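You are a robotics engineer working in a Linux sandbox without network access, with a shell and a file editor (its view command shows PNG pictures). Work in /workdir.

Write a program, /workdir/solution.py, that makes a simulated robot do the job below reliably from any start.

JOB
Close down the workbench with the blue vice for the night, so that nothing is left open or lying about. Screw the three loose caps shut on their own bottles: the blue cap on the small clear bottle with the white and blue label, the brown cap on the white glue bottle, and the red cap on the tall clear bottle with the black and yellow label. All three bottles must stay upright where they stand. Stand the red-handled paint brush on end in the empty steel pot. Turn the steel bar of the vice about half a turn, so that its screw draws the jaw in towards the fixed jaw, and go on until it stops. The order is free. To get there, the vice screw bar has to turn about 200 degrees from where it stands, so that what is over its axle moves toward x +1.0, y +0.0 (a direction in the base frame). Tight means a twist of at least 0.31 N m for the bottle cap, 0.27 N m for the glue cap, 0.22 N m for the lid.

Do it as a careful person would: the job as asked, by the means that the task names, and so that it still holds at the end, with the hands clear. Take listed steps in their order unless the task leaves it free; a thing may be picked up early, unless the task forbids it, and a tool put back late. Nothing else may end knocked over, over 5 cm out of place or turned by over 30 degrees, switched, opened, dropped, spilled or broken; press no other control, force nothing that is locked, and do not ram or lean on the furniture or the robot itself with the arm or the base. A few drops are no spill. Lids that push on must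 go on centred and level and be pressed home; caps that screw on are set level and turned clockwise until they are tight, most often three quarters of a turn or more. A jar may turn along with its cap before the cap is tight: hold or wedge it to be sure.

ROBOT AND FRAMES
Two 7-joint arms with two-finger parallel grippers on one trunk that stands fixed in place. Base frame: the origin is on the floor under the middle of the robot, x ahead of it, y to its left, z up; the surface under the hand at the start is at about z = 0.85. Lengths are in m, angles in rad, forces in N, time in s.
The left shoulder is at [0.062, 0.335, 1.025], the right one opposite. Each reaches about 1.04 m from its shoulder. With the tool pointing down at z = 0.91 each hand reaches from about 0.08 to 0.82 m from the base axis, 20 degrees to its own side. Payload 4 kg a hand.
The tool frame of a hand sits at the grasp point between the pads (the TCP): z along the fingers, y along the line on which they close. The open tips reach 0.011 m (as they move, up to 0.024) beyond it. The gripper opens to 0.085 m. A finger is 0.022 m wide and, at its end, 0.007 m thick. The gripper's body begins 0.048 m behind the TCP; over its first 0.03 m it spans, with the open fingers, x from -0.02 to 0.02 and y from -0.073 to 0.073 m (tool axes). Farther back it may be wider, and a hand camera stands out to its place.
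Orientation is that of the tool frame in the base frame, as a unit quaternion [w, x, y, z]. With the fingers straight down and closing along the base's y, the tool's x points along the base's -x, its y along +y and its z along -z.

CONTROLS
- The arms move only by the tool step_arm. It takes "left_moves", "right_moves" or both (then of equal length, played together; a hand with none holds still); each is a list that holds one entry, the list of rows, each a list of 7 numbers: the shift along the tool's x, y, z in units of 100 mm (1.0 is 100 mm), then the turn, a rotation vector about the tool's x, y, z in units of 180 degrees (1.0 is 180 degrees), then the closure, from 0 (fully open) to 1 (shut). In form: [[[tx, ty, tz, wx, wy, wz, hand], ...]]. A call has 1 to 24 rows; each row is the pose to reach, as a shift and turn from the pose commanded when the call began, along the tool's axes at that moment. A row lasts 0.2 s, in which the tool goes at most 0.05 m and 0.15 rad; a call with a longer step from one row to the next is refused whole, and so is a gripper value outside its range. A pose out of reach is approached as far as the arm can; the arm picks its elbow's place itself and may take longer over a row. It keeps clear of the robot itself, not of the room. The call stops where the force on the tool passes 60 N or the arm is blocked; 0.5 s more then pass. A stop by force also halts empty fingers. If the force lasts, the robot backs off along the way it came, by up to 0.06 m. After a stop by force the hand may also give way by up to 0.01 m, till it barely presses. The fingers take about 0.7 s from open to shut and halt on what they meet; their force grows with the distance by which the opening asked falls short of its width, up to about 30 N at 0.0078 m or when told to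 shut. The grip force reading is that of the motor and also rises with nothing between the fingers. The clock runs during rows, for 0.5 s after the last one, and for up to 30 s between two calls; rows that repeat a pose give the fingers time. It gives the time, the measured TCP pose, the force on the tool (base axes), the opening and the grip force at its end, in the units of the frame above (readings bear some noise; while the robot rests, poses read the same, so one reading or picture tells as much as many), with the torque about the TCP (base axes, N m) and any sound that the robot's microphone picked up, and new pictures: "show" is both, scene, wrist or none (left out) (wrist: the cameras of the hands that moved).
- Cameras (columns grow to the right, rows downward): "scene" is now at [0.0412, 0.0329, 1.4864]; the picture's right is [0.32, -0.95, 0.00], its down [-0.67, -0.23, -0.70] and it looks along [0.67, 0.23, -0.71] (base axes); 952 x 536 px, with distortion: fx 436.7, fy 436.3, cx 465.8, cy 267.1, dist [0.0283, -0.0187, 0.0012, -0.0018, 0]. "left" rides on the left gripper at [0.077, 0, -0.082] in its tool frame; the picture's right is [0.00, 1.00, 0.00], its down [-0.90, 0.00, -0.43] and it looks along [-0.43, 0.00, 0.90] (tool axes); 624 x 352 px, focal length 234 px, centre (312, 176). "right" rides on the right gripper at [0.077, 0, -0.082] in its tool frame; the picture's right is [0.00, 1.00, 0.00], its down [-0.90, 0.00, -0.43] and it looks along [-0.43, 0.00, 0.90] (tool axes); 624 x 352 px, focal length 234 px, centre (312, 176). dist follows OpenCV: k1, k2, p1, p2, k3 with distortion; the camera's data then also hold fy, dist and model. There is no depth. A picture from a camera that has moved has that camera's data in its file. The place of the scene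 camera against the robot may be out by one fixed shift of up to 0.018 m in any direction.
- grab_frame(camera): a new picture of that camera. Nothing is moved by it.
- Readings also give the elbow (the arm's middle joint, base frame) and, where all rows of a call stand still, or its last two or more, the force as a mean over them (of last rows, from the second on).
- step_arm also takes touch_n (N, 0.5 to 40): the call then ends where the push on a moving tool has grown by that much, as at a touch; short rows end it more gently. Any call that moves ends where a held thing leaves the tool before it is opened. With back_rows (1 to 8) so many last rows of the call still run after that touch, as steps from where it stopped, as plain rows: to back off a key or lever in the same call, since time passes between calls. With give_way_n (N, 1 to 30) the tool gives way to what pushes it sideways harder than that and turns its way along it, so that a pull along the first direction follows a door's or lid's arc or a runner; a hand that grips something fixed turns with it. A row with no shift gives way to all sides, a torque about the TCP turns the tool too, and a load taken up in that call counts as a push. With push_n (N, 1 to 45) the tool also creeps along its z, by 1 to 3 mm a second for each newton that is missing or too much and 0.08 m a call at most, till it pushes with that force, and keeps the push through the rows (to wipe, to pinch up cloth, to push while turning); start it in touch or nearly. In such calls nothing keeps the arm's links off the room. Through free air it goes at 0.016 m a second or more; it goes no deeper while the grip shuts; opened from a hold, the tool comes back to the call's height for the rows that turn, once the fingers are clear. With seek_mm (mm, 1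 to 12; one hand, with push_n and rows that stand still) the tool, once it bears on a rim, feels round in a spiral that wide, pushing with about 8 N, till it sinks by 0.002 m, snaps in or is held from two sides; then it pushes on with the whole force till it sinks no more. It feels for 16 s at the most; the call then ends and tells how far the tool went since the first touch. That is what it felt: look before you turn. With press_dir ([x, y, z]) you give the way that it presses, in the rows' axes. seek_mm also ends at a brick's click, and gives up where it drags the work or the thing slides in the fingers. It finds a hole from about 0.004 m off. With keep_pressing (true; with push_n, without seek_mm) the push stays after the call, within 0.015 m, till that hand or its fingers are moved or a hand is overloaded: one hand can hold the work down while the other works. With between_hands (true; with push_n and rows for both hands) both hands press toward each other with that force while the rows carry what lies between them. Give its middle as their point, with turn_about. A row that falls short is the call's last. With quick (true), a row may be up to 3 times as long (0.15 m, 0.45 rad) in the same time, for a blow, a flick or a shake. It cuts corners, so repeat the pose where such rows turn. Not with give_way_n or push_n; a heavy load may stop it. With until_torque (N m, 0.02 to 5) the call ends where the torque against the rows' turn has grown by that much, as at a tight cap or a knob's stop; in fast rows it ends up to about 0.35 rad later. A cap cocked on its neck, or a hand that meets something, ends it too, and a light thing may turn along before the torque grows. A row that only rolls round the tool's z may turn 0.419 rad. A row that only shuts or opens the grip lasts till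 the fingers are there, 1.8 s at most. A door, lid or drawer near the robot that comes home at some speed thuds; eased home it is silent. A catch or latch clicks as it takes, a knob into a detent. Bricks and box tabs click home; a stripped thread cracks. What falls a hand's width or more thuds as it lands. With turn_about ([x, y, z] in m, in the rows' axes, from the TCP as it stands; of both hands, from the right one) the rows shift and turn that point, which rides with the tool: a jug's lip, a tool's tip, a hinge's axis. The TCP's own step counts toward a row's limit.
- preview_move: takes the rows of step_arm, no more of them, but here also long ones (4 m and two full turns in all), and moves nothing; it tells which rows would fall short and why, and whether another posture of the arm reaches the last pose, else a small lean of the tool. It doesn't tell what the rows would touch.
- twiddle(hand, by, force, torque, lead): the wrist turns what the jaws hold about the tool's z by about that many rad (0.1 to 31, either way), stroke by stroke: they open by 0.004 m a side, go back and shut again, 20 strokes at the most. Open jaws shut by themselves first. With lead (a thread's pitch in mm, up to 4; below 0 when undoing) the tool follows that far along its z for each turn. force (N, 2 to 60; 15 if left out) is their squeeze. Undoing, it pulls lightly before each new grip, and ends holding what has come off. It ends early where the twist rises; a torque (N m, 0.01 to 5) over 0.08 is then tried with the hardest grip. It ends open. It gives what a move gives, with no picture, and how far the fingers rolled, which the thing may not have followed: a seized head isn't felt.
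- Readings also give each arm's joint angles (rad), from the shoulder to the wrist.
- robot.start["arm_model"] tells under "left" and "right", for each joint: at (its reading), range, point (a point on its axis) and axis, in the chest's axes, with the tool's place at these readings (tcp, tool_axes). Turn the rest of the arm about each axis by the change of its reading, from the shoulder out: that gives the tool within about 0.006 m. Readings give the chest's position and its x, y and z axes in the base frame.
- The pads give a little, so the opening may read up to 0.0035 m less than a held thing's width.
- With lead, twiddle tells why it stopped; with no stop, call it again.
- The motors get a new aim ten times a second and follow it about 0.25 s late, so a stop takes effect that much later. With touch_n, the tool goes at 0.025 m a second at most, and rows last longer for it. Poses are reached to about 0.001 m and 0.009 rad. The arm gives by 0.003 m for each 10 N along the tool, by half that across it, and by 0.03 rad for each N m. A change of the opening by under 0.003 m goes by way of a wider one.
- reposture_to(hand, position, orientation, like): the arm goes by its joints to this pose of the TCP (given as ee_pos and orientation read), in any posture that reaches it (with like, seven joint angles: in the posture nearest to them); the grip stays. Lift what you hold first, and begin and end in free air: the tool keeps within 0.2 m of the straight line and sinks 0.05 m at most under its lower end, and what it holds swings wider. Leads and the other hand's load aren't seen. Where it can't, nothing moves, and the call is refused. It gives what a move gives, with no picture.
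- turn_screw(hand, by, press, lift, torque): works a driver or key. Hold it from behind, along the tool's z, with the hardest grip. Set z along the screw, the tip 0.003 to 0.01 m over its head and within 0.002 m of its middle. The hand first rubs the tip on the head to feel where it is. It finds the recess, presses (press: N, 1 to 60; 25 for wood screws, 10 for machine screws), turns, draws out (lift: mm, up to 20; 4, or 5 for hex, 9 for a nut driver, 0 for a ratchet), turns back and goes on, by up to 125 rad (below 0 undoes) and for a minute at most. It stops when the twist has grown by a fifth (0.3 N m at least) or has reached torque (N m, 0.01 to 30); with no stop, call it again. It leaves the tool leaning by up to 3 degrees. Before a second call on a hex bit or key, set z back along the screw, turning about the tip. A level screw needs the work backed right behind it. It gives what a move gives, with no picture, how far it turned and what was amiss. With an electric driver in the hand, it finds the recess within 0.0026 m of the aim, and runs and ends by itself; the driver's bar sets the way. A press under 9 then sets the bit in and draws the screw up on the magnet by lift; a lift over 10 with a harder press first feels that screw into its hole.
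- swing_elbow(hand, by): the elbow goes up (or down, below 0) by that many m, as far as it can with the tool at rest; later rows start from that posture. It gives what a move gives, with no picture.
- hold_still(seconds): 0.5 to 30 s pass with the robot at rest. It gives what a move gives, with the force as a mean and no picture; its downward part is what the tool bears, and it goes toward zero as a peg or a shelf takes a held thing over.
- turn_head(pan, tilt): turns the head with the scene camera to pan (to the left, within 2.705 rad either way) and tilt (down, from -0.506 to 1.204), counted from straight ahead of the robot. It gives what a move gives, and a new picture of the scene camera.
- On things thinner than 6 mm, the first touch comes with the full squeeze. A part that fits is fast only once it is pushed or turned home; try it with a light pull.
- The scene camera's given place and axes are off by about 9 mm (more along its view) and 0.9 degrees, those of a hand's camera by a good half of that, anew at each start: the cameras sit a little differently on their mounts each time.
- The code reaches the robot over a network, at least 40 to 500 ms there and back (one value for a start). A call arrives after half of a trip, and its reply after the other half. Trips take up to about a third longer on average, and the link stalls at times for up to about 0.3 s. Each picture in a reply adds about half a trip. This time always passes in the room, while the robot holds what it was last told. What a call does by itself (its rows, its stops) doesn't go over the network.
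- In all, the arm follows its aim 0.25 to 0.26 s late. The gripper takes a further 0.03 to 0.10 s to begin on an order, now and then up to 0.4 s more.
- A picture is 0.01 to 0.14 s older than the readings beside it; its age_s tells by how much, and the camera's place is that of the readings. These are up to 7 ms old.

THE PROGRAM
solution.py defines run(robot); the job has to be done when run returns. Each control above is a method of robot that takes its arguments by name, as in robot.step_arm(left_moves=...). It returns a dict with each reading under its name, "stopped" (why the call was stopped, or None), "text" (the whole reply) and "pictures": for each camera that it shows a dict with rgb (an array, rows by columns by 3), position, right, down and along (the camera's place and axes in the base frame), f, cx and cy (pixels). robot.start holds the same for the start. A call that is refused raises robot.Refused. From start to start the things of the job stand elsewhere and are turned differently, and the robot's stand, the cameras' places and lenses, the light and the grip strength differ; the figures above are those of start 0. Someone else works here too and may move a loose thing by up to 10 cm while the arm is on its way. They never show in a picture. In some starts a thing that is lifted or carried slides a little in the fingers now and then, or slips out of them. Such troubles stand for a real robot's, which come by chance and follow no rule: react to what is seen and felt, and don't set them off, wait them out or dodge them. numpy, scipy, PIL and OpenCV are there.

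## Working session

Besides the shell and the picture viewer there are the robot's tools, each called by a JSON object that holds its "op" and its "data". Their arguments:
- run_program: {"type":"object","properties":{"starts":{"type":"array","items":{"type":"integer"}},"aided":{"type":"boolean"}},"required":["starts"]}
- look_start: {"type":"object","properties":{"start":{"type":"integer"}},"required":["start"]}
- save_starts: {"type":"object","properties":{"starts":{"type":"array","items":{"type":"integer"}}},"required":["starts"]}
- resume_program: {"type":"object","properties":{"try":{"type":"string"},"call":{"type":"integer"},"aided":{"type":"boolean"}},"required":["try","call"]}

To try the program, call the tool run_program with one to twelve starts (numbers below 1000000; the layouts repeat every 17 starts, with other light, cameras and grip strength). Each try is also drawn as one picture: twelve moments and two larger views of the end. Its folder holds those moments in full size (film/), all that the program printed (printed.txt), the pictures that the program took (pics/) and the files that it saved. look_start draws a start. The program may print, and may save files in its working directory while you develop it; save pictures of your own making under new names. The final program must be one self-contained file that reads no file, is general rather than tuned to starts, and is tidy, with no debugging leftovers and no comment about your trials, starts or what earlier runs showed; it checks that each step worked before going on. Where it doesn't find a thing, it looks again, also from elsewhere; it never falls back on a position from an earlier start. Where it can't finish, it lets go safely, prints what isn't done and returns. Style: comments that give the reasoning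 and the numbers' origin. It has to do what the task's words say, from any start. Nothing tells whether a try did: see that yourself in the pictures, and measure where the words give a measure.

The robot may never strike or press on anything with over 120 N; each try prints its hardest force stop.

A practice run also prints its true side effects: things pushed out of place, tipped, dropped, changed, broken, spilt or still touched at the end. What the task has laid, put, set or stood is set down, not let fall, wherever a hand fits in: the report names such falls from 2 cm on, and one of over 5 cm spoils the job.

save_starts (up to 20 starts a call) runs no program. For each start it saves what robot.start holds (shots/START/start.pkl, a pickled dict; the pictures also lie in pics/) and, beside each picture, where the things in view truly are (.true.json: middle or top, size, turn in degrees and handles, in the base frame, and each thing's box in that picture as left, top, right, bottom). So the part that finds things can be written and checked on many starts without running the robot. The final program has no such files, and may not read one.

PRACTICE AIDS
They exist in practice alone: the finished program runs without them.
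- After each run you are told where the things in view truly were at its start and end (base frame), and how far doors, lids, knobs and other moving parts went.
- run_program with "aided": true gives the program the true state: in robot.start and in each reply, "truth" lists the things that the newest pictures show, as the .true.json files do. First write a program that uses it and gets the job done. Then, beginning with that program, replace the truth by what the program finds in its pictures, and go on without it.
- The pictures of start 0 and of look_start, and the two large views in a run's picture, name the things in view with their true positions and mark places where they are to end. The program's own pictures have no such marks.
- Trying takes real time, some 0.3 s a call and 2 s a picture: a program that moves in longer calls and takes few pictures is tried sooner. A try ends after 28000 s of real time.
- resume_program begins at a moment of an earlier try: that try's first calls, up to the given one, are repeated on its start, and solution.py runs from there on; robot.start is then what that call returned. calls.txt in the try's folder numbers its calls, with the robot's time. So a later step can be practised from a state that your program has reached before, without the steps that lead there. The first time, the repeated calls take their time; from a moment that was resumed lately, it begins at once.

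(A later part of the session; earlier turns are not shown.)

```bash
cd /workdir; ls; ls dev; ls runs; wc -l dev/*.py
```

```text
dev
pics
runs
shots
solution.py
start0
arm.py
base.py
build.py
cam.py
data.py
dbg.py
e1.py
e2.py
e3.py
e4.py
e5.py
e6.py
ed.py
eyes.py
fake.py
find.py
g4.py
jobs.py
kin.py
layouts.py
ls.py
m0.jpg
m1.jpg
m2.jpg
mont.py
old
p4
plan.py
pv.py
room.py
t1.py
t2.py
t_b.py
t_b2.py
t_br.py
t_c3.py
t_c4.py
t_c5.py
t_c6.py
t_c7.py
t_cal.py
t_cal2.py
t_cap.py
t_col.py
t_col2.py
t_dbg.py
t_f1.py
t_f2.py
t_h.py
t_h2.py
t_kin.py
t_lay.py
t_n.py
t_o.py
t_o2.py
t_o3.py
t_p.py
t_plan.py
t_tour.py
t_v.py
t_v2.py
t_v3.py
v.jpg
002_start0
003_start0
004_start0
005_start0
006_start0
007_start0
008_start0
009_start0
010_start0
011_start1
011_start15
011_start16
011_start4
011_start8
013_start19
013_start22
   162 dev/arm.py
    60 dev/base.py
    18 dev/build.py
   201 dev/cam.py
    59 dev/data.py
    96 dev/dbg.py
    25 dev/e1.py
    10 dev/e2.py
    36 dev/e3.py
    10 dev/e4.py
    46 dev/e5.py
    20 dev/e6.py
     6 dev/ed.py
   242 dev/eyes.py
    69 dev/fake.py
   234 dev/find.py
    36 dev/g4.py
   461 dev/jobs.py
   120 dev/kin.py
    25 dev/layouts.py
    12 dev/ls.py
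    13 dev/mont.py
   451 dev/plan.py
    19 dev/pv.py
   203 dev/room.py
    27 dev/t1.py
    10 dev/t2.py
    23 dev/t_b.py
    14 dev/t_b2.py
    19 dev/t_br.py
    13 dev/t_c3.py
    22 dev/t_c4.py
    19 dev/t_c5.py
    12 dev/t_c6.py
    24 dev/t_c7.py
    60 dev/t_cal.py
    30 dev/t_cal2.py
    15 dev/t_cap.py
    14 dev/t_col.py
    37 dev/t_col2.py
    15 dev/t_dbg.py
    15 dev/t_f1.py
    17 dev/t_f2.py
     8 dev/t_h.py
    34 dev/t_h2.py
    14 dev/t_kin.py
     8 dev/t_lay.py
    13 dev/t_n.py
    15 dev/t_o.py
    11 dev/t_o2.py
    12 dev/t_o3.py
    21 dev/t_p.py
    13 dev/t_plan.py
    12 dev/t_tour.py
    31 dev/t_v.py
    17 dev/t_v2.py
    14 dev/t_v3.py
  3243 total
```

```bash
cd /workdir/dev; cat kin.py room.py
```

```text
import numpy as np
from scipy.spatial.transform import Rotation

X, Y, Z = np.eye(3)


def turn(vector):
    """Rotation matrix (or a stack of them) of a rotation vector."""
    vector = np.asarray(vector, float)
    flat = Rotation.from_rotvec(vector.reshape(-1, 3)).as_matrix()
    return flat.reshape(vector.shape[:-1] + (3, 3))


def rotvec(matrix):
    flat = Rotation.from_matrix(matrix.reshape(-1, 3, 3)).as_rotvec()
    return flat.reshape(matrix.shape[:-2] + (3,))


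def about(axis, angle):
    return turn(np.multiply.outer(angle, axis))


def unit(v):
    return v / np.maximum(np.linalg.norm(v, axis=-1, keepdims=True), 1e-12)


def wrap(angle):
    return (angle + np.pi) % (2 * np.pi) - np.pi


def attitude(yaw, lean=0.0, roll=0.0):
    """Tool axes: lean 0 points down, lean pi/2 points level along yaw.

    With roll 0 the fingers close along a level line and the camera is on top.
    """
    return about(Z, yaw) @ about(Y, -np.asarray(lean, float)) @ np.diag([1.0, -1, -1]) @ about(Z, roll)


class Chain:
    """Kinematics of one arm, on stacks of joint vectors."""

    def __init__(self, model, chest, chest_axes):
        axes = np.array(chest_axes, float).T
        self.at = np.array(model["at"])
        self.limit = np.array(model["range"])
        self.point = np.array(model["point"]) @ axes.T + chest
        self.axis = unit(np.array(model["axis"]) @ axes.T)
        self.tcp = axes @ model["tcp"] + chest
        self.tool = Rotation.from_matrix(axes @ np.array(model["tool_axes"]).T).as_matrix()
        self.skew = np.array([np.cross(np.eye(3), a) for a in self.axis])
        # With all joints at zero the arm stands straight up and its axes are z, y, z, y, z, y, z.
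        _, tool, points, along = self.forward(np.zeros(7))
        self.sign = np.sign(along[:, 1] + along[:, 2])
        self.upright = tool
        self.shoulder = np.append(points[0, :2], points[1, 2])
        self.upper, self.fore = np.diff(points[[1, 3, 5], 2])
        self.hand = self.forward(np.zeros(7))[0][2] - points[5, 2]

    def forward(self, q):
        """TCP, tool axes, a point on each joint and each joint's axis."""
        d = (np.asarray(q) - self.at)[..., None, None]
        rot = np.broadcast_to(np.eye(3), d.shape[:-3] + (3, 3))
        shift = np.zeros(d.shape[:-3] + (3,))
        points, axes = [], []
        for i, k in enumerate(self.skew):
            points.append(rot @ self.point[i] + shift)
            axes.append(rot @ self.axis[i])
            angle = d[..., i, :, :]
            rot = rot @ (np.eye(3) + np.sin(angle) * k + (1 - np.cos(angle)) * (k @ k))
            shift = points[-1] - rot @ self.point[i]
        return rot @ self.tcp + shift, rot @ self.tool, np.stack(points, -2), np.stack(axes, -2)

    def settle(self, q, p, rot, rounds=5):
        """Newton steps from q to the pose; also tells which poses were met."""
        q = np.array(q, float)
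        for k in range(rounds + 1):
            tcp, tool, points, axes = self.forward(q)
            spin = 0.5 * np.cross(tool, rot, axis=-2).sum(-1)
            error = np.concatenate([p - tcp, 0.3 * spin], -1)
            if k == rounds:
                break
            jac = np.concatenate([np.cross(axes, tcp[..., None, :] - points), 0.3 * axes], -1)
            gram = np.swapaxes(jac, -1, -2) @ jac + 2e-5 * np.eye(6)
            step = (jac @ np.linalg.solve(gram, error[..., None]))[..., 0]
            step /= np.maximum(1, np.abs(step).max(-1, keepdims=True) / 0.3)
            q = np.clip(q + step, self.limit[:, 0] + 0.02, self.limit[:, 1] - 0.02)
        facing = (tool * rot).sum((-1, -2)) > 2
        return q, (np.linalg.norm(error, axis=-1) < 7e-4) & facing

    def inverse(self, p, rot, swivel, flip=False):
        """Joints for a pose, with the elbow swung by swivel from the top.

        The arm is nearly a shoulder ball, an elbow and a wrist ball, which has a closed
        form; Newton steps then make up for the small offsets of the real joints.
        """
        swivel = np.asarray(swivel, float)
        reach = p - self.hand * rot[..., 2] - self.shoulder
        a, b = self.upper, self.fore
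        length = np.clip(np.linalg.norm(reach, axis=-1), 0.2, a + b - 5e-4)[..., None]
        line = unit(reach)
        up = unit(Z - line * line[..., 2:])
        side = up * np.cos(swivel)[..., None] + np.cross(line, up) * np.sin(swivel)[..., None]
        along = (a * a - b * b + length ** 2) / (2 * length)
        elbow = line * along + side * np.sqrt(np.maximum(a * a - along ** 2, 0))
        q1 = np.arctan2(elbow[..., 1], elbow[..., 0])
        q2 = np.arccos(np.clip(elbow[..., 2] / a, -1, 1))
        # An elbow behind the shoulder is reached by leaning back, not by turning round.
        back = np.abs(wrap(q1 - np.arctan2(line[..., 1], line[..., 0]))) > np.pi / 2
        q1, q2 = wrap(q1 + np.pi * back), np.where(back, -q2, q2)
        frame = about(Z, q1) @ about(Y, q2)
        fore = np.einsum("...ji,...j->...i", frame, unit(line * length - elbow))
        q3, q4 = np.arctan2(fore[..., 1], fore[..., 0]), np.arccos(np.clip(fore[..., 2], -1, 1))
        frame = frame @ about(Z, q3) @ about(Y, q4)
        wrist = np.swapaxes(frame, -1, -2) @ rot @ self.upright.T
        q5 = np.arctan2(wrist[..., 1, 2], wrist[..., 0, 2])
        q6 = np.arccos(np.clip(wrist[..., 2, 2], -1, 1))
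        q7 = np.arctan2(wrist[..., 2, 1], -wrist[..., 2, 0])
        q5, q6, q7 = wrap(q5 + np.pi * flip), np.where(flip, -q6, q6), wrap(q7 + np.pi * flip)
        q = np.stack([q1, q2, q3, q4, q5, q6, q7], -1) * self.sign
        return self.settle(np.clip(q, self.limit[:, 0], self.limit[:, 1]), p, rot)
from collections import namedtuple
from copy import copy
from kin import *

# ------------------------------------------------------------------ what the things measure

BENCH_Z = 0.85
FULL_OPEN = 0.085

# Heights count from the bench. ring: height and radius of the coloured ring under the thread.
# holds: heights at which the body is straight. tight: the twist that the job asks for.
Bottle = namedtuple("Bottle", "cap radius shoulder top ring holds tight")
BOTTLES = {
    "tall bottle": Bottle("red cap", 0.038, 0.165, 0.243, (0.218, 0.016), (0.07, 0.10, 0.125, 0.142), 0.22),
    "small bottle": Bottle("blue cap", 0.029, 0.112, 0.148, (0.130, 0.0145), (0.045, 0.06, 0.078), 0.31),
    "glue bottle": Bottle("brown cap", 0.026, 0.098, 0.128, (0.110, 0.014), (0.04, 0.052, 0.066), 0.27),
}
# sink: how far the cap drops over the neck before its thread catches.
Cap = namedtuple("Cap", "radius height sink")
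CAPS = {
    "red cap": Cap(0.0175, 0.022, 0.015),
    "blue cap": Cap(0.015, 0.016, 0.010),
    "brown cap": Cap(0.015, 0.016, 0.010),
}
UPRIGHT, ON_SIDE, UPSIDE_DOWN = about(Y, [0, np.pi / 2, np.pi])  # a cap's axes; z points to its closed end
POT_RADIUS, POT_HEIGHT = 0.030, 0.080
BRUSH_HALF = 0.077
TALLEST = 0.26  # the tall bottle with its cap, and a little more

# Everything round, as stacked cylinders (radius, top). A neck counts with its cap on.
OUTLINES = {"pot": [(POT_RADIUS, POT_HEIGHT)], "tin": [(0.055, 0.119)], "spray can": [(0.033, 0.202)]}
OUTLINES.update({name: [(cap.radius, cap.height)] for name, cap in CAPS.items()})
OUTLINES.update({name: [(b.radius, b.shoulder), (0.5 * b.radius + 0.011, 0.5 * (b.shoulder + b.ring[0])),
                        (CAPS[b.cap].radius, b.top + 0.007)] for name, b in BOTTLES.items()})

# The vice is bolted to the bench, so it carries the frame of the fixed furniture: the origin lies
# on the bench's level under the middle of the bar, u runs along the bench, v along the screw
# towards the wall. Boxes are (u from, u to, v from, v to, z from, z to).
AXLE_Z, BAR_HALF = 0.046, 0.082
BENCH = (-0.13, 1.5, 0.071, 0.69, -0.85, 0.0)
VICE = [(-0.086, 0.086, 0.070, 0.199, 0.0, 0.016),  # foot
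        (-0.078, 0.078, 0.160, 0.186, 0.0, 0.024),  # bolts
        (-0.039, 0.039, 0.072, 0.192, 0.0, 0.078),  # body
        (-0.039, 0.039, 0.072, 0.135, 0.0, 0.112),
        (-0.072, 0.072, 0.048, 0.104, 0.098, 0.126),  # jaws
        (-0.038, 0.038, 0.016, 0.072, 0.026, 0.085),  # slide
        (-0.038, 0.038, 0.030, 0.072, 0.085, 0.120)]
BAR = (-BAR_HALF, BAR_HALF, -0.016, 0.016, 0.0, 0.085)
SURROUNDINGS = [(-2.0, 2.0, 0.69, 2.0, -1.0, 2.0),  # wall
                (0.165, 2.0, 0.665, 2.0, 0.265, 0.70),  # tool board
                (0.29, 2.0, 0.61, 2.0, 0.42, 0.48),  # its hooks
                (0.1, 2.0, -2.0, -0.40, -1.0, 0.15)]  # the neighbouring bench
MAST = [(-0.04, 0.0, 0.05, 1.40), (0.0, 0.0, 2.0, 0.76)]  # the head's post, the robot's deck
HEAD = np.array([-0.01, 0.0, 1.48, 0.12])


def tip_reach(width):
    """How far the finger tips stand beyond the TCP: they swing on links 57.5 mm long."""
    return np.sqrt(0.0575 ** 2 - (0.037 - (FULL_OPEN - width) / 2) ** 2) - 0.033


FINGER_BALLS = 16


def hand_balls(width, load=()):
    """The hand as balls (x, y, z, radius) in tool axes: fingers, then the rest, then the load."""
    half, tip = width / 2, tip_reach(width)
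    knuckle, crank = tip - 0.047, -0.087 + 0.28 * (FULL_OPEN - width)
    finger = [(x, half + 0.004, tip - back, 0.006) for x in (-0.0055, 0.0055) for back in (0.0055, 0.017, 0.029)]
    finger += [(x, half + 0.009, knuckle, 0.012) for x in (-0.009, 0.009)]
    links = [(x, 0.5 * half + 0.011, 0.5 * knuckle - 0.039, 0.011) for x in (-0.01, 0.01)]
    links += [(0, half + 0.02, knuckle - 0.003, 0.014), (0, 0.06, crank, 0.016),
              (0, 0.5 * half + 0.04, 0.5 * (knuckle + crank), 0.015)]
    body = [(0, 0, -0.083, 0.026)] + [(0, 0, -z, 0.041) for z in (0.112, 0.15, 0.19, 0.23, 0.27)]
    body += [(0.081, y, -0.098, 0.025) for y in (-0.009, 0.009)] + [(0.05, 0, -0.115, 0.015)]
    body += [(0.066, y, -0.148, 0.026) for y in (-0.028, 0, 0.028)] + [(-0.035, y, -0.1, 0.026) for y in (-0.01, 0.01)]
    mirror = np.array([1, -1, 1, 1])
    return np.vstack([finger, finger * mirror, links, links * mirror, body, np.reshape(load, (-1, 4))])


HAND_BALLS = len(hand_balls(0.0))


def carry(balls, p, rot):
    """Balls given in tool axes, at a pose or a stack of poses."""
    centres = p[..., None, :] + balls[:, :3] @ np.swapaxes(rot, -1, -2)
    return np.concatenate([centres, np.broadcast_to(balls[:, 3:], centres.shape[:-1] + (1,))], -1)


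def arm_balls(chain, q, hand):
    """The hand's balls, then 7 for wrist and forearm, 9 for elbow and upper arm, 4 for the foot."""
    p, rot, points, axes = chain.forward(q)
    shoulder, elbow, wrist = points[..., 1, :], points[..., 3, :], points[..., 5, :]
    parts = [(wrist + s * axes[..., 5, :], 0.045) for s in (-0.024, 0.024)]
    parts += [(wrist + t * (elbow - wrist), r) for t, r in
              ((0.17, 0.048), (0.34, 0.046), (0.5, 0.05), (0.66, 0.052), (0.83, 0.055))]
    parts += [(elbow + s * axes[..., 3, :], 0.053) for s in (-0.028, 0.028)]
    parts += [(elbow + t * (shoulder - elbow), 0.055) for t in np.linspace(0.12, 0.88, 7)]
    parts += [(shoulder - drop * Z, 0.065) for drop in (0.0, 0.08, 0.16, 0.24)]
    links = np.stack([np.concatenate([c, np.full(c.shape[:-1] + (1,), r)], -1) for c, r in parts], -2)
    return np.concatenate([carry(hand, p, rot), links], -2).astype(np.float32)


def between(balls, others):
    """Least gap between each set of balls in a stack and one other set."""
    a, b = balls[..., :3], others[:, :3]
    square = (a * a).sum(-1)[..., None] + (b * b).sum(-1) - 2 * a @ b.T
    return ((np.sqrt(np.maximum(square, 0)) - others[:, 3]).min(-1) - balls[..., 3]).min(-1)


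def to_box(u, v, z, box):
    parts = [np.maximum(low - c, c - high) for c, low, high in zip((u, v, z), box[::2], box[1::2])]
    inside = np.minimum(np.maximum(np.maximum(parts[0], parts[1]), parts[2]), 0)
    return np.sqrt(sum(np.maximum(part, 0) ** 2 for part in parts)) + inside


def to_cylinder(x, y, z, cx, cy, radius, top):
    out, up = np.sqrt((x - cx) ** 2 + (y - cy) ** 2) - radius, z - top
    return np.sqrt(np.maximum(out, 0) ** 2 + np.maximum(up, 0) ** 2) + np.minimum(np.maximum(out, up), 0)


class Room:
    """Where the things were last seen, and how near a set of balls comes to them."""

    def __init__(self):
        self.at = {}  # name -> (x, y) of round things, (x, y, yaw) of the vice and the lying brush
        self.lie = dict.fromkeys(CAPS, UPRIGHT)
        self.brush_in_pot = False
        self.unknown = True  # anything may stand anywhere on the bench

    def changed(self, name, place, lie=UPRIGHT):
        """The same room with one thing somewhere else."""
        room = copy(self)
        room.at, room.lie = {**self.at, name: np.asarray(place)}, {**self.lie, name: lie}
        return room

    def cap_frame(self, name):
        """The middle of a loose cap's rim, and its axes."""
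        cap, axes = CAPS[name], self.lie[name]
        height = cap.height / 2 if abs(axes[2, 2]) > 0.5 else cap.radius
        return np.append(self.at[name], BENCH_Z + height) - cap.height / 2 * axes[:, 2], axes

    def frame(self, name):
        x, y, yaw = self.at[name]
        return np.array([x, y, BENCH_Z]), about(Z, yaw)

    def local(self, points, name="vice"):
        origin, axes = self.frame(name)
        return np.moveaxis(((points - origin) @ axes).astype(np.float32), -1, 0)

    def over_bench(self, points, inset=0.0):
        u, v, _ = self.local(points)
        return (u > BENCH[0] + inset) & (v > BENCH[2] + inset) & (v < BENCH[3] - inset)

    def distances(self, centres):
        """Yields each thing's name and its distance from every centre."""
        x, y, z = np.moveaxis(centres.astype(np.float32), -1, 0)
        for cylinder in MAST:
            yield "robot", to_cylinder(x, y, z, *cylinder)
        yield "robot", np.linalg.norm(centres - HEAD[:3].astype(np.float32), axis=-1) - HEAD[3]
        for name, place in self.at.items():
            outline = OUTLINES.get(name, [])
            if name == "pot" and self.brush_in_pot:
                outline = outline + [(0.06, 2 * BRUSH_HALF + 0.005)]  # it may lean any way
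            for radius, top in outline:
                yield name, to_cylinder(x, y, z, float(place[0]), float(place[1]), radius, BENCH_Z + top)
        if "brush" in self.at:
            uvz = self.local(centres, "brush")
            yield "brush", to_box(*uvz, (0.0, BRUSH_HALF, -0.018, 0.018, 0, 0.012))
            yield "brush", to_box(*uvz, (-BRUSH_HALF, 0.0, -0.01, 0.01, 0, 0.011))
        if "vice" not in self.at:
            yield "clutter", z - (BENCH_Z + TALLEST)
            return
        uvz = self.local(centres)
        if self.unknown:
            yield "clutter", to_box(*uvz, (*BENCH[:5], TALLEST))
        yield "bench", to_box(*uvz, BENCH)
        yield "bar", to_box(*uvz, BAR)
        for box in VICE + SURROUNDINGS:
            yield "fixed", to_box(*uvz, box)
        # Past the farthest thing of the job the bench holds small things, a cup of liquid among them.
        last = max(self.local(np.append(place[:2], 0))[0] for place in self.at.values())
        yield "clutter", to_box(*uvz, (max(float(last) + 0.06, 0.6), 2.0, BENCH[2], BENCH[3], 0.0, 0.075))

    def gap(self, balls, touch=(), loaded=0, ignore=()):
        """Least clearance of each set of balls; fingers and load may meet what touch names."""
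        radius = balls[..., 3]
        least = np.full(radius.shape, np.inf, np.float32)
        # The rest of the hand comes close to what the fingers hold, but its place there is well known.
        allowance = np.full(radius.shape[-1], 0.006, np.float32)
        allowance[:FINGER_BALLS] = allowance[HAND_BALLS:HAND_BALLS + loaded] = 1.0
        for name, distance in self.distances(balls[..., :3]):
            if name not in ignore:
                np.minimum(least, distance + allowance if name in touch else distance, out=least)
        return (least - radius).min(-1)

    def arm_gap(self, chain, q, hand, touch=(), other=None, ignore=()):
        balls = arm_balls(chain, q, hand)
        gap = self.gap(balls[..., :-4, :], touch, len(hand) - HAND_BALLS, ignore)
        own = np.linalg.norm(balls[..., :len(hand), None, :3] - balls[..., None, -11::2, :3], axis=-1)
        gap = np.minimum(gap, (own - balls[..., :len(hand), None, 3]).min((-1, -2)) - 0.075)
        # The controller keeps its own distance between the arms, so they get a centimetre more.
        return gap if other is None else np.minimum(gap, between(balls, other) - 0.01)
```

```bash
cd /workdir/dev; cat plan.py
```

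```text
from itertools import product
from types import SimpleNamespace as Plan
from scipy.sparse.csgraph import dijkstra
from room import *

# ------------------------------------------------------------------ planning

LEAST_GAP = 0.004  # of the ball model, which is itself a few mm fatter than the robot
STROKE_STEP = np.radians(10)
CAP_PLAY = 0.018  # the fingers open this much wider than a cap
CAP_LEANS = np.radians([0, 15, 28, 38, 47, 56, 65])  # any flatter and the hand lies on the bench at a pick
PAD_INSET = 0.009  # a cap's axis crosses the pads this far behind their tips


class Options:
    """Candidates, as named arrays with one row each."""

    def __init__(self, **columns):
        self.__dict__.update(columns)

    def __len__(self):
        return len(next(iter(vars(self).values())))

    def __getitem__(self, rows):
        return Options(**{name: column[rows] for name, column in vars(self).items()})

    def times(self, **choices):
        """Every candidate combined with every choice."""
        out = self
        for name, values in choices.items():
            count = len(out) if vars(out) else 1
            out = out[np.repeat(np.arange(count), len(values))]
            setattr(out, name, np.tile(values, count))
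        return out


def bearings(chain, xy, step=STROKE_STEP):
    """Headings all round, starting with the one from the shoulder, which reaches farthest."""
    offset = xy[:2] - chain.shoulder[:2]
    return np.arctan2(offset[1], offset[0]) + np.arange(0, 2 * np.pi - 1e-6, step)


def postures(chain, room, options, hand, touch=(), other=None):
    """Gives candidate poses (p, rot) the joints (q) that reach them and their clearance (gap)."""
    reach = np.linalg.norm(options.p - chain.hand * options.rot[:, :, 2] - chain.shoulder, axis=-1)
    options = options[(reach < chain.upper + chain.fore + 0.002) & (reach > 0.24)]
    options = options[room.gap(carry(hand, options.p, options.rot), touch, len(hand) - HAND_BALLS) > LEAST_GAP]
    options = options.times(swivel=(0.0, -0.45, 0.45, -0.9, 0.9), flip=(False, True))
    options.q, met = chain.inverse(options.p, options.rot, options.swivel, options.flip)
    options = options[met & roomy(chain, options.q)]
    options.gap = room.arm_gap(chain, options.q, hand, touch, other)
    return options[options.gap > LEAST_GAP]


def roomy(chain, q):
    """Off the joints' ends, so that small corrections stay possible; the elbow may straighten."""
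    margin = np.minimum(q - chain.limit[:, 0], chain.limit[:, 1] - q)
    return (margin > (0.15, 0.1, 0.15, 0.05, 0.15, 0.08, 0.15)).all(-1)


def follow(chain, q, p, rot):
    """Where a short straight move from q ends: step_arm also takes the least joint motion."""
    end, met = chain.settle(q, p, rot, rounds=4)
    return end, met & roomy(chain, end) & (np.abs(end - q).max(-1) < 0.6)


def extend(chain, room, options, poses, hand, touch=(), other=None, ignore=()):
    """Follows each candidate through more poses, drops those that fail, and sets their last joints."""
    options.end, met = options.q, np.ones(len(options), bool)
    for p, rot in poses:
        options.end, ok = follow(chain, options.end, p, rot)
        options.gap = np.minimum(options.gap, room.arm_gap(chain, options.end, hand, touch, other, ignore))
        met &= ok
    return options[met & (options.gap > LEAST_GAP)]


def travel(a, b):
    """Seconds for a joint move: 1.1 s and 3 s for each rad of the joint that turns most."""
    return 1.1 + 3.0 * np.abs(a - b).max(-1)


def safety(gap):
    """What a clearance is worth: things are known to about 2 mm, so the first centimetre counts most."""
    return 3.0 * (1 - np.exp(-np.maximum(gap, 0) / 0.009))


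def merit(options, now):
    """Clearance first; then a high elbow and a short way there."""
    return safety(options.gap) - 0.25 * np.abs(options.swivel) - 0.04 * travel(options.q, now)


def cap_pose(cap, rim, rot, lean, up=Z):
    """TCP position for gripping a cap, given the middle of its rim.

    lean counts from the cap's own axis: over 90 degrees the fingers come from its open end. The pads'
    foremost corner stays 2 mm short of the end that they point to.
    """
    height = 0.002 + 0.011 * np.sin(lean) + PAD_INSET * np.abs(np.cos(lean))
    point = rim + np.multiply.outer(np.where(lean < np.pi / 2, height, cap.height - height), up)
    return point - rot[..., 2] * (tip_reach(2 * cap.radius) - PAD_INSET)


def backed(p, rot, share=1.0):
    """Towards the pose from which the hand's camera sees, past the finger tips, what they will reach."""
    return p + share * (0.025 * Z - 0.06 * rot[..., 2]), rot


def pick_options(arm, room, name, leans, other=None):
    """Grips on a loose cap; the fingers close along a level line, which leaves no choice if it lies on its side."""
    cap, (rim, axes) = CAPS[name], room.cap_frame(name)
    yaws = bearings(arm.chain, rim, 1.5 * STROKE_STEP) if abs(axes[2, 2]) > 0.5 else [0.0]
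    options = Options().times(yaw=yaws, lean=leans, roll=(0.0, np.pi))
    options = options[(options.lean > 0) | (options.roll == 0)]
    options.rot = axes @ attitude(options.yaw, options.lean, options.roll)
    options.p = cap_pose(cap, rim, options.rot, options.lean, axes[:, 2])
    hand, touch = hand_balls(2 * cap.radius + CAP_PLAY), (name, "bench")
    options = postures(arm.chain, room, options, hand, touch, other)
    way = [backed(options.p, options.rot, share) for share in (0.33, 0.67, 1.0)]
    return extend(arm.chain, room, options, way, hand, touch, other)


def hold_pose(bottle, xy, rot, height, inset):
    point = np.append(xy[:2], BENCH_Z) + np.multiply.outer(height, Z)
    return point - rot[..., 2] * np.asarray(tip_reach(2 * bottle.radius) - inset)[..., None]


def hold_options(arm, room, name):
    """Grips round a bottle's body; the shallow one, with the pads' ends, is for the edge of reach."""
    bottle, xy = BOTTLES[name], room.at[name]
    options = Options().times(yaw=bearings(arm.chain, xy), lean=np.radians([55, 65, 76, 87]), roll=(0.0, np.pi),
                              height=bottle.holds, inset=(0.016, 0.007))
    options.rot = attitude(options.yaw, options.lean, options.roll)
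    options.p = hold_pose(bottle, xy, options.rot, options.height, options.inset)
    hand = hand_balls(FULL_OPEN)
    options = postures(arm.chain, room, options, hand, (name,))
    options.flaws = 0.6 * (options.inset < 0.01) + 0.3 * np.abs(wrap(options.yaw - bearings(arm.chain, xy)[0]))
    options = options[np.argsort(options.flaws - merit(options, arm.q))[:1500]]
    back = (0.01, 0.035, 0.06, bottle.radius + 0.05)
    way = [(options.p - d * options.rot[:, :, 2], options.rot) for d in back]
    options = extend(arm.chain, room, options, way, hand, (name,))
    options.merit = merit(options, arm.q) - options.flaws
    return options[np.argsort(-options.merit)]


def turn_options(arm, room, name, leans):
    """Grips on a bottle's cap, each with its joints (path) and clearance (gaps) along a clockwise stroke."""
    bottle, xy = BOTTLES[name], room.at[name]
    cap = CAPS[bottle.cap]
    rim = np.append(xy, BENCH_Z + bottle.top - cap.sink)
    options = Options().times(yaw=bearings(arm.chain, xy), lean=leans, roll=(0.0, np.pi))
    options = options[(options.lean > 0) | (options.roll == 0)]
    options.rot = attitude(options.yaw, options.lean, options.roll)
    options.p = cap_pose(cap, rim, options.rot, options.lean)
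    hand = hand_balls(2 * cap.radius + CAP_PLAY)
    options = postures(arm.chain, room, options, hand, (name,))
    over = options.p + (cap.sink + 0.005) * Z
    way = [(over, options.rot)] + [backed(over, options.rot, share) for share in (0.5, 1.0)]
    options = extend(arm.chain, room, options, way, hand, (name,))
    path, gaps = [options.q], [options.gap]
    for k in range(1, 11):
        rot = attitude(options.yaw - k * STROKE_STEP, options.lean, options.roll)
        q, ok = follow(arm.chain, path[-1], cap_pose(cap, rim, rot, options.lean), rot)
        ok &= (q[:, 3] > 0.25) & (np.abs(q - path[-1]).max(-1) < 0.45)  # not near a singular posture
        gaps.append(np.minimum(gaps[-1], np.where(ok, room.arm_gap(arm.chain, q, hand, (name,)), -1)))
        path.append(q)
    options.path, options.gaps = np.stack(path, 1), np.stack(gaps, 1)
    return options


# Worth of a stroke of 0, 10, ... 100 degrees: a cap needs about 270 in all.
STROKE_WORTH = np.array([-4.0, -2.0, -0.9, -0.2, 0.3, 0.65, 0.9, 1.05, 1.15, 1.22, 1.27])


def plan_bottle(arms, room, name, fetch=False, turner=None, grip=None):
    """The best pair of grips on a bottle: one hand holds its body, the other works its cap.

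    With fetch the cap must also be picked off the bench at the same lean. grip is the (lean, roll)
    of a cap that the turner holds already.
    """
    bottle, found = BOTTLES[name], []
    hand, open_hand = hand_balls(2 * CAPS[bottle.cap].radius + CAP_PLAY), hand_balls(FULL_OPEN)
    for turner in [turner] if turner else arms:
        holder = arms[arms[0] is turner]
        turns = turn_options(turner, room, name, grip[:1] if grip else CAP_LEANS)
        turns = turns[turns.roll == grip[1]] if grip else turns
        turns.worth = -0.5 * turns.lean - 0.25 * np.abs(turns.swivel) - 0.02 * travel(turns.q, turner.q)
        if fetch and len(turns):
            picks = pick_options(turner, room, bottle.cap, np.unique(turns.lean))
            alike = (turns.lean[:, None] == picks.lean) & (turns.roll[:, None] == picks.roll)
            ease = safety(picks.gap) - 0.04 * travel(turns.q[:, None], picks.q)
            turns.worth += np.where(alike, ease, -np.inf).max(1, initial=-np.inf)
            turns = turns[np.isfinite(turns.worth)]
        if not len(turns):
            continue
        turns = turns[np.argsort(-(safety(turns.gaps) + STROKE_WORTH).max(1) - turns.worth)[:160]]
        balls = arm_balls(turner.chain, np.concatenate([turns.end[:, None], turns.path], 1), hand)
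        holds = hold_options(holder, room, name)
        # One posture for each pose is enough, or the list would be the same few poses over again.
        poses = np.column_stack([holds.yaw, holds.lean, holds.roll, holds.height])
        holds = holds[np.sort(np.unique(poses, axis=0, return_index=True)[1])]
        rank = np.arange(len(holds))
        for k in rank[(rank < 15) | (rank % (len(holds) // 45 + 1) == 0)]:
            hold = holds[k]
            apart = between(balls, arm_balls(holder.chain, hold.q, open_hand))
            apart[:, 0] = np.minimum(apart[:, 0], between(balls[:, 0], arm_balls(holder.chain, hold.end, open_hand)))
            gaps = np.minimum(turns.gaps, np.minimum.accumulate(apart, 1)[:, 1:] - 0.008)
            score = np.where(gaps > LEAST_GAP, safety(gaps) + STROKE_WORTH + turns.worth[:, None], -np.inf)[:, 1:]
            row, steps = np.unravel_index(score.argmax(), score.shape)
            if np.isfinite(score[row, steps]):
                found.append(Plan(score=score[row, steps] + hold.merit, holder=holder, hold=hold, turner=turner,
                                  turn=turns[row], stroke=(steps + 1) * STROKE_STEP, gap=gaps[row, steps + 1]))
    for plan in sorted(found, key=lambda plan: -plan.score)[:6]:
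        waiting = arm_balls(plan.turner.chain, plan.turn.end, hand)
        if Way(plan.holder.chain, room, plan.holder.q, plan.hold.end, open_hand, waiting).find() is not None:
            return plan
    return None


def bar_track(angle):
    """Where (u, z from the axle) the shut finger tips are while they push a bar end at that angle.

    The tips are 14 mm thick and the bar 9 mm. On its way up the end is pushed by its ball, 20 mm above
    the tips; over the top the tips follow 60 mm from the axle; below level they go straight down,
    which keeps the knuckles off the hub.
    """
    cos, sin = np.cos(angle), np.sin(angle)
    if angle > np.pi / 2:
        return np.array([0.08 * cos - 0.012, 0.08 * sin - 0.02])
    if angle > 0:
        return np.array([0.06 * cos - 0.007 - 0.0045 * sin, 0.06 * sin + 0.0045 * cos])
    return np.array([0.053, (0.046 * sin + 0.0045) / cos])


BAR_SWEEP = np.radians([145, -48])  # one push takes an end from the first angle to the second


def bar_pose(room, rot, angle, rise=0.0):
    origin, axes = room.frame("vice")
    u, z = bar_track(angle)
    return origin + axes @ (u, 0.0, AXLE_Z + z + rise) - tip_reach(0.0) * rot[..., 2], rot


def plan_vice(arms, room):
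    """Hands that can push the bar round from above, leaning away from the jaws, the camera in front; best first."""
    found, hand = [], hand_balls(0.0)
    for arm in arms:
        options = Options().times(lean=np.radians([15, 22, 30]), skew=(0.0, -0.25, 0.25))
        options.rot = attitude(room.at["vice"][2] + np.pi / 2 + options.skew, options.lean, np.pi)
        options.p = bar_pose(room, options.rot, BAR_SWEEP[0], 0.09)[0]
        options = postures(arm.chain, room, options, hand)
        way = [bar_pose(room, options.rot, angle) for angle in np.linspace(*BAR_SWEEP, 12)]
        options = extend(arm.chain, room, options, way, hand, ignore=("bar",))
        worth = merit(options, arm.q) - np.abs(options.skew) - np.abs(options.lean - 0.38)
        found += [(worth[k], arm, options[k]) for k in range(len(options))]
    return [entry[1:] for entry in sorted(found, key=lambda entry: -entry[0])]


# Where the brush can be gripped, along it from its middle, and how wide it is there: the thick part
# of the handle, its waist, and the ferrule.
BRUSH_GRIPS = np.array([(-0.052, 0.0215), (-0.028, 0.018), (0.025, 0.036)])


def brush_load(tip, along):
    """Balls for a held brush, from its bristles' end and its direction."""
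    sizes = ((0.012, 0.019), (0.034, 0.019), (0.056, 0.019), (0.08, 0.011), (0.1, 0.01), (0.12, 0.011), (0.145, 0.011))
    return np.array([(*tip - back * along, radius) for back, radius in sizes])


def brush_opening(grip, skew):
    """Pads 22 mm wide need more room when they stand askew; 22 mm more are play."""
    return BRUSH_GRIPS[grip, 1] / np.cos(skew) + 0.022 * np.abs(np.tan(skew)) + 0.022


def brush_pose(place, grip, skew, lean, roll):
    """The tool on a brush that lies at place (x, y, yaw), the pads' lowest corner 2 mm over the bench."""
    rot = attitude(place[2] + skew, lean, roll)
    along = about(Z, place[2] + skew)[..., 0]
    tips = np.append(place[:2], BENCH_Z) + np.multiply.outer(BRUSH_GRIPS[grip, 0], about(Z, place[2])[:, 0])
    tips = tips + 0.009 * np.sin(lean)[..., None] * along + (0.002 + 0.011 * np.abs(np.sin(lean)))[..., None] * Z
    return tips - rot[..., 2] * tip_reach(BRUSH_GRIPS[grip, 1])[..., None], rot


def brush_in_hand(grip, lean, roll):
    """The bristles' end and the brush's direction in tool axes, as a grip ought to leave them."""
    p, rot = brush_pose(np.zeros(3), grip, 0.0, lean, roll)
    return (np.array([BRUSH_HALF, 0, BENCH_Z + 0.006]) - p) @ rot, X @ rot


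def pot_options(arm, room, tip, along, other=None):
    """Poses in which a brush held like that stands bristles down on the pot's floor; best first."""
    xy = room.at["pot"]
    options = Options().times(yaw=bearings(arm.chain, xy, 1.5 * STROKE_STEP))
    level = unit(Z - along * along[2])  # the part of the tool's z that ends up level
    options.rot = about(Z, options.yaw) @ np.array([level, np.cross(-along, level), -along])
    options.p = np.append(xy, BENCH_Z + 0.003) - options.rot @ tip
    hand = hand_balls(0.05)
    options = postures(arm.chain, room, options, hand, other=other)
    way = [(options.p - back * options.rot[:, :, 2], options.rot) for back in (0.035, 0.07)]
    options = extend(arm.chain, room, options, way, hand, other=other)
    way = [(options.p + rise * Z, options.rot) for rise in (0.03, 0.06, 0.09, POT_HEIGHT + 0.035)]
    options = extend(arm.chain, room, options, way, hand, other=other)
    return options[np.argsort(-merit(options, arm.q))]


def brush_options(arm, room, grip, skew, leans):
    place, touch = room.at["brush"], ("brush", "bench")
    hand = hand_balls(brush_opening(grip, skew))
    options = Options().times(grip=[grip], skew=[skew], lean=leans, roll=(0.0, np.pi))
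    options.p, options.rot = brush_pose(place, options.grip, options.skew, options.lean, options.roll)
    options = postures(arm.chain, room, options, hand, touch)
    way = [backed(options.p, options.rot, share) for share in (0.4, 0.8, 1.2)]
    return extend(arm.chain, room, options, way, hand, touch)


def plan_brush(arms, room):
    """The best grip on the lying brush, and whether the hand can take it to the pot like that.

    Where the brush lies across the edge of reach, the pads come askew and turn it as they shut.
    """
    best, onward = None, {}
    origin, axes = room.frame("brush")
    for arm, grip, skew in product(arms, range(len(BRUSH_GRIPS)), (0.0, -0.3, 0.3, -0.55, 0.55)):
        pivot = origin + axes @ (BRUSH_GRIPS[grip, 0], 0, 0.008)
        swept = np.array([brush_load(pivot + (BRUSH_HALF - BRUSH_GRIPS[grip, 0]) * along, along)
                          for along in about(Z, np.linspace(0.4, 1, 4) * skew) @ axes[:, 0]])
        if skew and room.gap(swept, ignore=("brush", "bench")).min() < 0:
            continue
        picks = brush_options(arm, room, grip, skew, np.radians([-45, -30, -15, 0, 12, 24, 36, 48]))
        for k, worth in enumerate(merit(picks, arm.q)):
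            pick = picks[k]
            key = (arm, grip, pick.lean, pick.roll)
            if key not in onward:
                onward[key] = pot_options(arm, room, *brush_in_hand(*key[1:]))
            stands = onward[key]
            # Upright pads hold more of the thin handle; with roll pi the camera ends on top and sees the pot.
            worth += 0.5 * (pick.roll > 0) - 0.6 * abs(pick.lean - 0.25) - 2.5 * abs(skew) - 0.3 * grip
            worth += (safety(stands.gap) - 0.08 * travel(pick.end, stands.end)).max(initial=-3.0)
            if best is None or worth > best.worth:
                best = Plan(worth=worth, arm=arm, pick=pick, direct=len(stands) > 0)
    return best


def free_spots(room, name):
    """Places on the bench for laying a thing aside, the emptiest first."""
    origin, axes = room.frame("vice")
    u, v = np.meshgrid(np.arange(-0.04, 0.5, 0.04), np.arange(0.14, 0.56, 0.04))
    points = origin + np.column_stack([u.ravel(), v.ravel(), np.full(u.size, 0.01)]) @ axes.T
    gaps = room.gap(np.column_stack([points, np.zeros(len(points))])[:, None], ignore=(name, "bench"))
    worth = np.minimum(gaps, 0.11) - 0.1 * np.linalg.norm(points[:, :2] - (0.45, 0.12), axis=1)
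    return [points[k, :2] for k in np.argsort(-worth) if gaps[k] > 0.045]


CAMERA_SEAT = np.array([0.077, 0.0, -0.082])
GAZE = unit(np.array([-0.23, 0.0, 0.97]))  # in tool axes: up in the picture, where the fingers are not


def view_options(arm, room, target, distance, name):
    """Poses from which the hand's camera has a free view of a point, or of the named thing there."""
    options = Options().times(yaw=bearings(arm.chain, target, 2 * STROKE_STEP), lean=np.radians([25, 45, 65]),
                              distance=distance * np.array([1.0, 0.85, 1.2]))
    options.rot = attitude(options.yaw, options.lean)
    eye = target - options.distance[:, None] * (options.rot @ GAZE)
    options.p = eye - options.rot @ CAMERA_SEAT
    line = target + np.linspace(0.1, 0.8, 12)[:, None] * (eye - target)[:, None]
    line = np.concatenate([line, np.full((len(eye), 12, 1), 0.02)], -1)
    free = np.minimum(room.gap(line, ignore=(name, "bench", "clutter")), between(line, arm.other.balls)) > 0
    options = postures(arm.chain, room, options[free], arm.hand, other=arm.other.balls)
    return options[options.gap > 0.02]


class Way:
    """Finds straight joint moves between two postures that touch nothing (two trees, grown to meet)."""

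    def __init__(self, chain, room, start, goal, hand, other):
        self.chain, self.room, self.hand, self.other = chain, room, hand, other
        self.ends = np.array([start, goal])
        self.end_gap = room.arm_gap(chain, self.ends, hand, other=other)
        self.rng = np.random.default_rng(0)

    def free_share(self, a, b, want, over_bench):
        """How much of each leg from a to b is clear."""
        counts = (np.abs(b - a).max(-1) / max(want, 0.015)).astype(int) + 1
        leg = np.repeat(np.arange(len(a)), counts)
        share = (np.arange(len(leg)) + 1 - (np.cumsum(counts) - counts)[leg]) / counts[leg]
        q = a[leg] + share[:, None] * (b - a)[leg]
        # Near its ends a way cannot be clearer than they are.
        away = np.abs(q[:, None] - self.ends).max(-1)
        need = np.minimum(want, (self.end_gap - 0.003 + 0.04 * away).min(-1))
        ok = self.room.arm_gap(self.chain, q, self.hand, other=self.other) > need
        if over_bench:
            ok &= self.room.over_bench(self.chain.forward(q)[0], 0.03) | (away.min(-1) < 0.3)
        free = np.ones(len(a))
        np.minimum.at(free, leg[~ok], (share - 1 / counts[leg])[~ok])
        return free

    def grow(self, rounds, *demands):
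        trees, parents = [[end] for end in self.ends], [[-1], [-1]]
        low, high = self.chain.limit.T + [[0.1], [-0.1]]
        for count in range(rounds):
            side = count % 2
            nodes, others = np.array(trees[side]), np.array(trees[1 - side])
            apart = np.linalg.norm(nodes[:, None] - others, axis=-1) * self.rng.uniform(1, 2, (len(nodes), len(others)))
            near, far = np.unravel_index(np.argsort(apart, axis=None)[:3], apart.shape)
            # Most ways out of a tight place lead up, or back along the hand; the rest is chance.
            roots = self.rng.integers(0, len(nodes), 14)
            p, rot = self.chain.forward(nodes[roots[:6]])[:2]
            p = p + self.rng.uniform(0, 0.2, (6, 1)) * Z - self.rng.uniform(0, 0.08, (6, 1)) * rot[:, :, 2]
            lifted = self.chain.settle(nodes[roots[:6]], p, rot, rounds=3)[0]
            loose = nodes[roots[6:]] + self.rng.normal(0, 0.3, (8, 7)) + 0.15 * (self.ends[1 - side] - nodes[roots[6:]])
            roots = np.concatenate([near, roots])
            aims = np.vstack([others[far], np.clip(np.vstack([lifted, loose]), low, high)])
            free = self.free_share(nodes[roots], aims, *demands)
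            for k, root in enumerate(roots):
                if k < len(near) and free[k] == 1:
                    halves = []
                    for tree, node in sorted([(side, root), (1 - side, far[k])]):
                        halves.append([])
                        while node >= 0:
                            halves[-1].append(trees[tree][node])
                            node = parents[tree][node]
                    return np.array(halves[0][::-1] + halves[1])
                step = (aims[k] - nodes[root]) * (1 if free[k] == 1 else 0.8 * free[k])
                if np.abs(step).max() > 0.05:
                    trees[side].append(nodes[root] + step)
                    parents[side].append(root)
        return None

    def shorten(self, points, *demands):
        points = np.insert(points, range(1, len(points)), 0.5 * (points[1:] + points[:-1]), 0)
        cost = np.triu(travel(points[:, None], points) + 0.3 * np.linalg.norm(points[:, None] - points, axis=-1))
        passed = np.eye(len(points), k=1, dtype=bool)
        while True:
            before = dijkstra(cost, indices=0, return_predecessors=True)[1]
            way = [len(points) - 1]
            while way[0]:
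                way.insert(0, before[way[0]])
            a, b = np.array(way[:-1]), np.array(way[1:])
            a, b = a[~passed[a, b]], b[~passed[a, b]]
            if not len(a):
                return points[way[1:]]
            passed[a, b] = self.free_share(points[a], points[b], *demands) == 1
            cost[a, b] *= passed[a, b]

    def find(self):
        """The postures to pass, or None. A load stays over the bench if it can, lest it fall to the floor."""
        demands = [(0.03, True), (0.018, True)] * (len(self.hand) > HAND_BALLS)
        for demand in demands + [(0.03, False), (0.018, False), (0.008, False)]:
            points = self.grow(40, *demand)
            if points is not None:
                return self.shorten(points, *demand)
        return None
```

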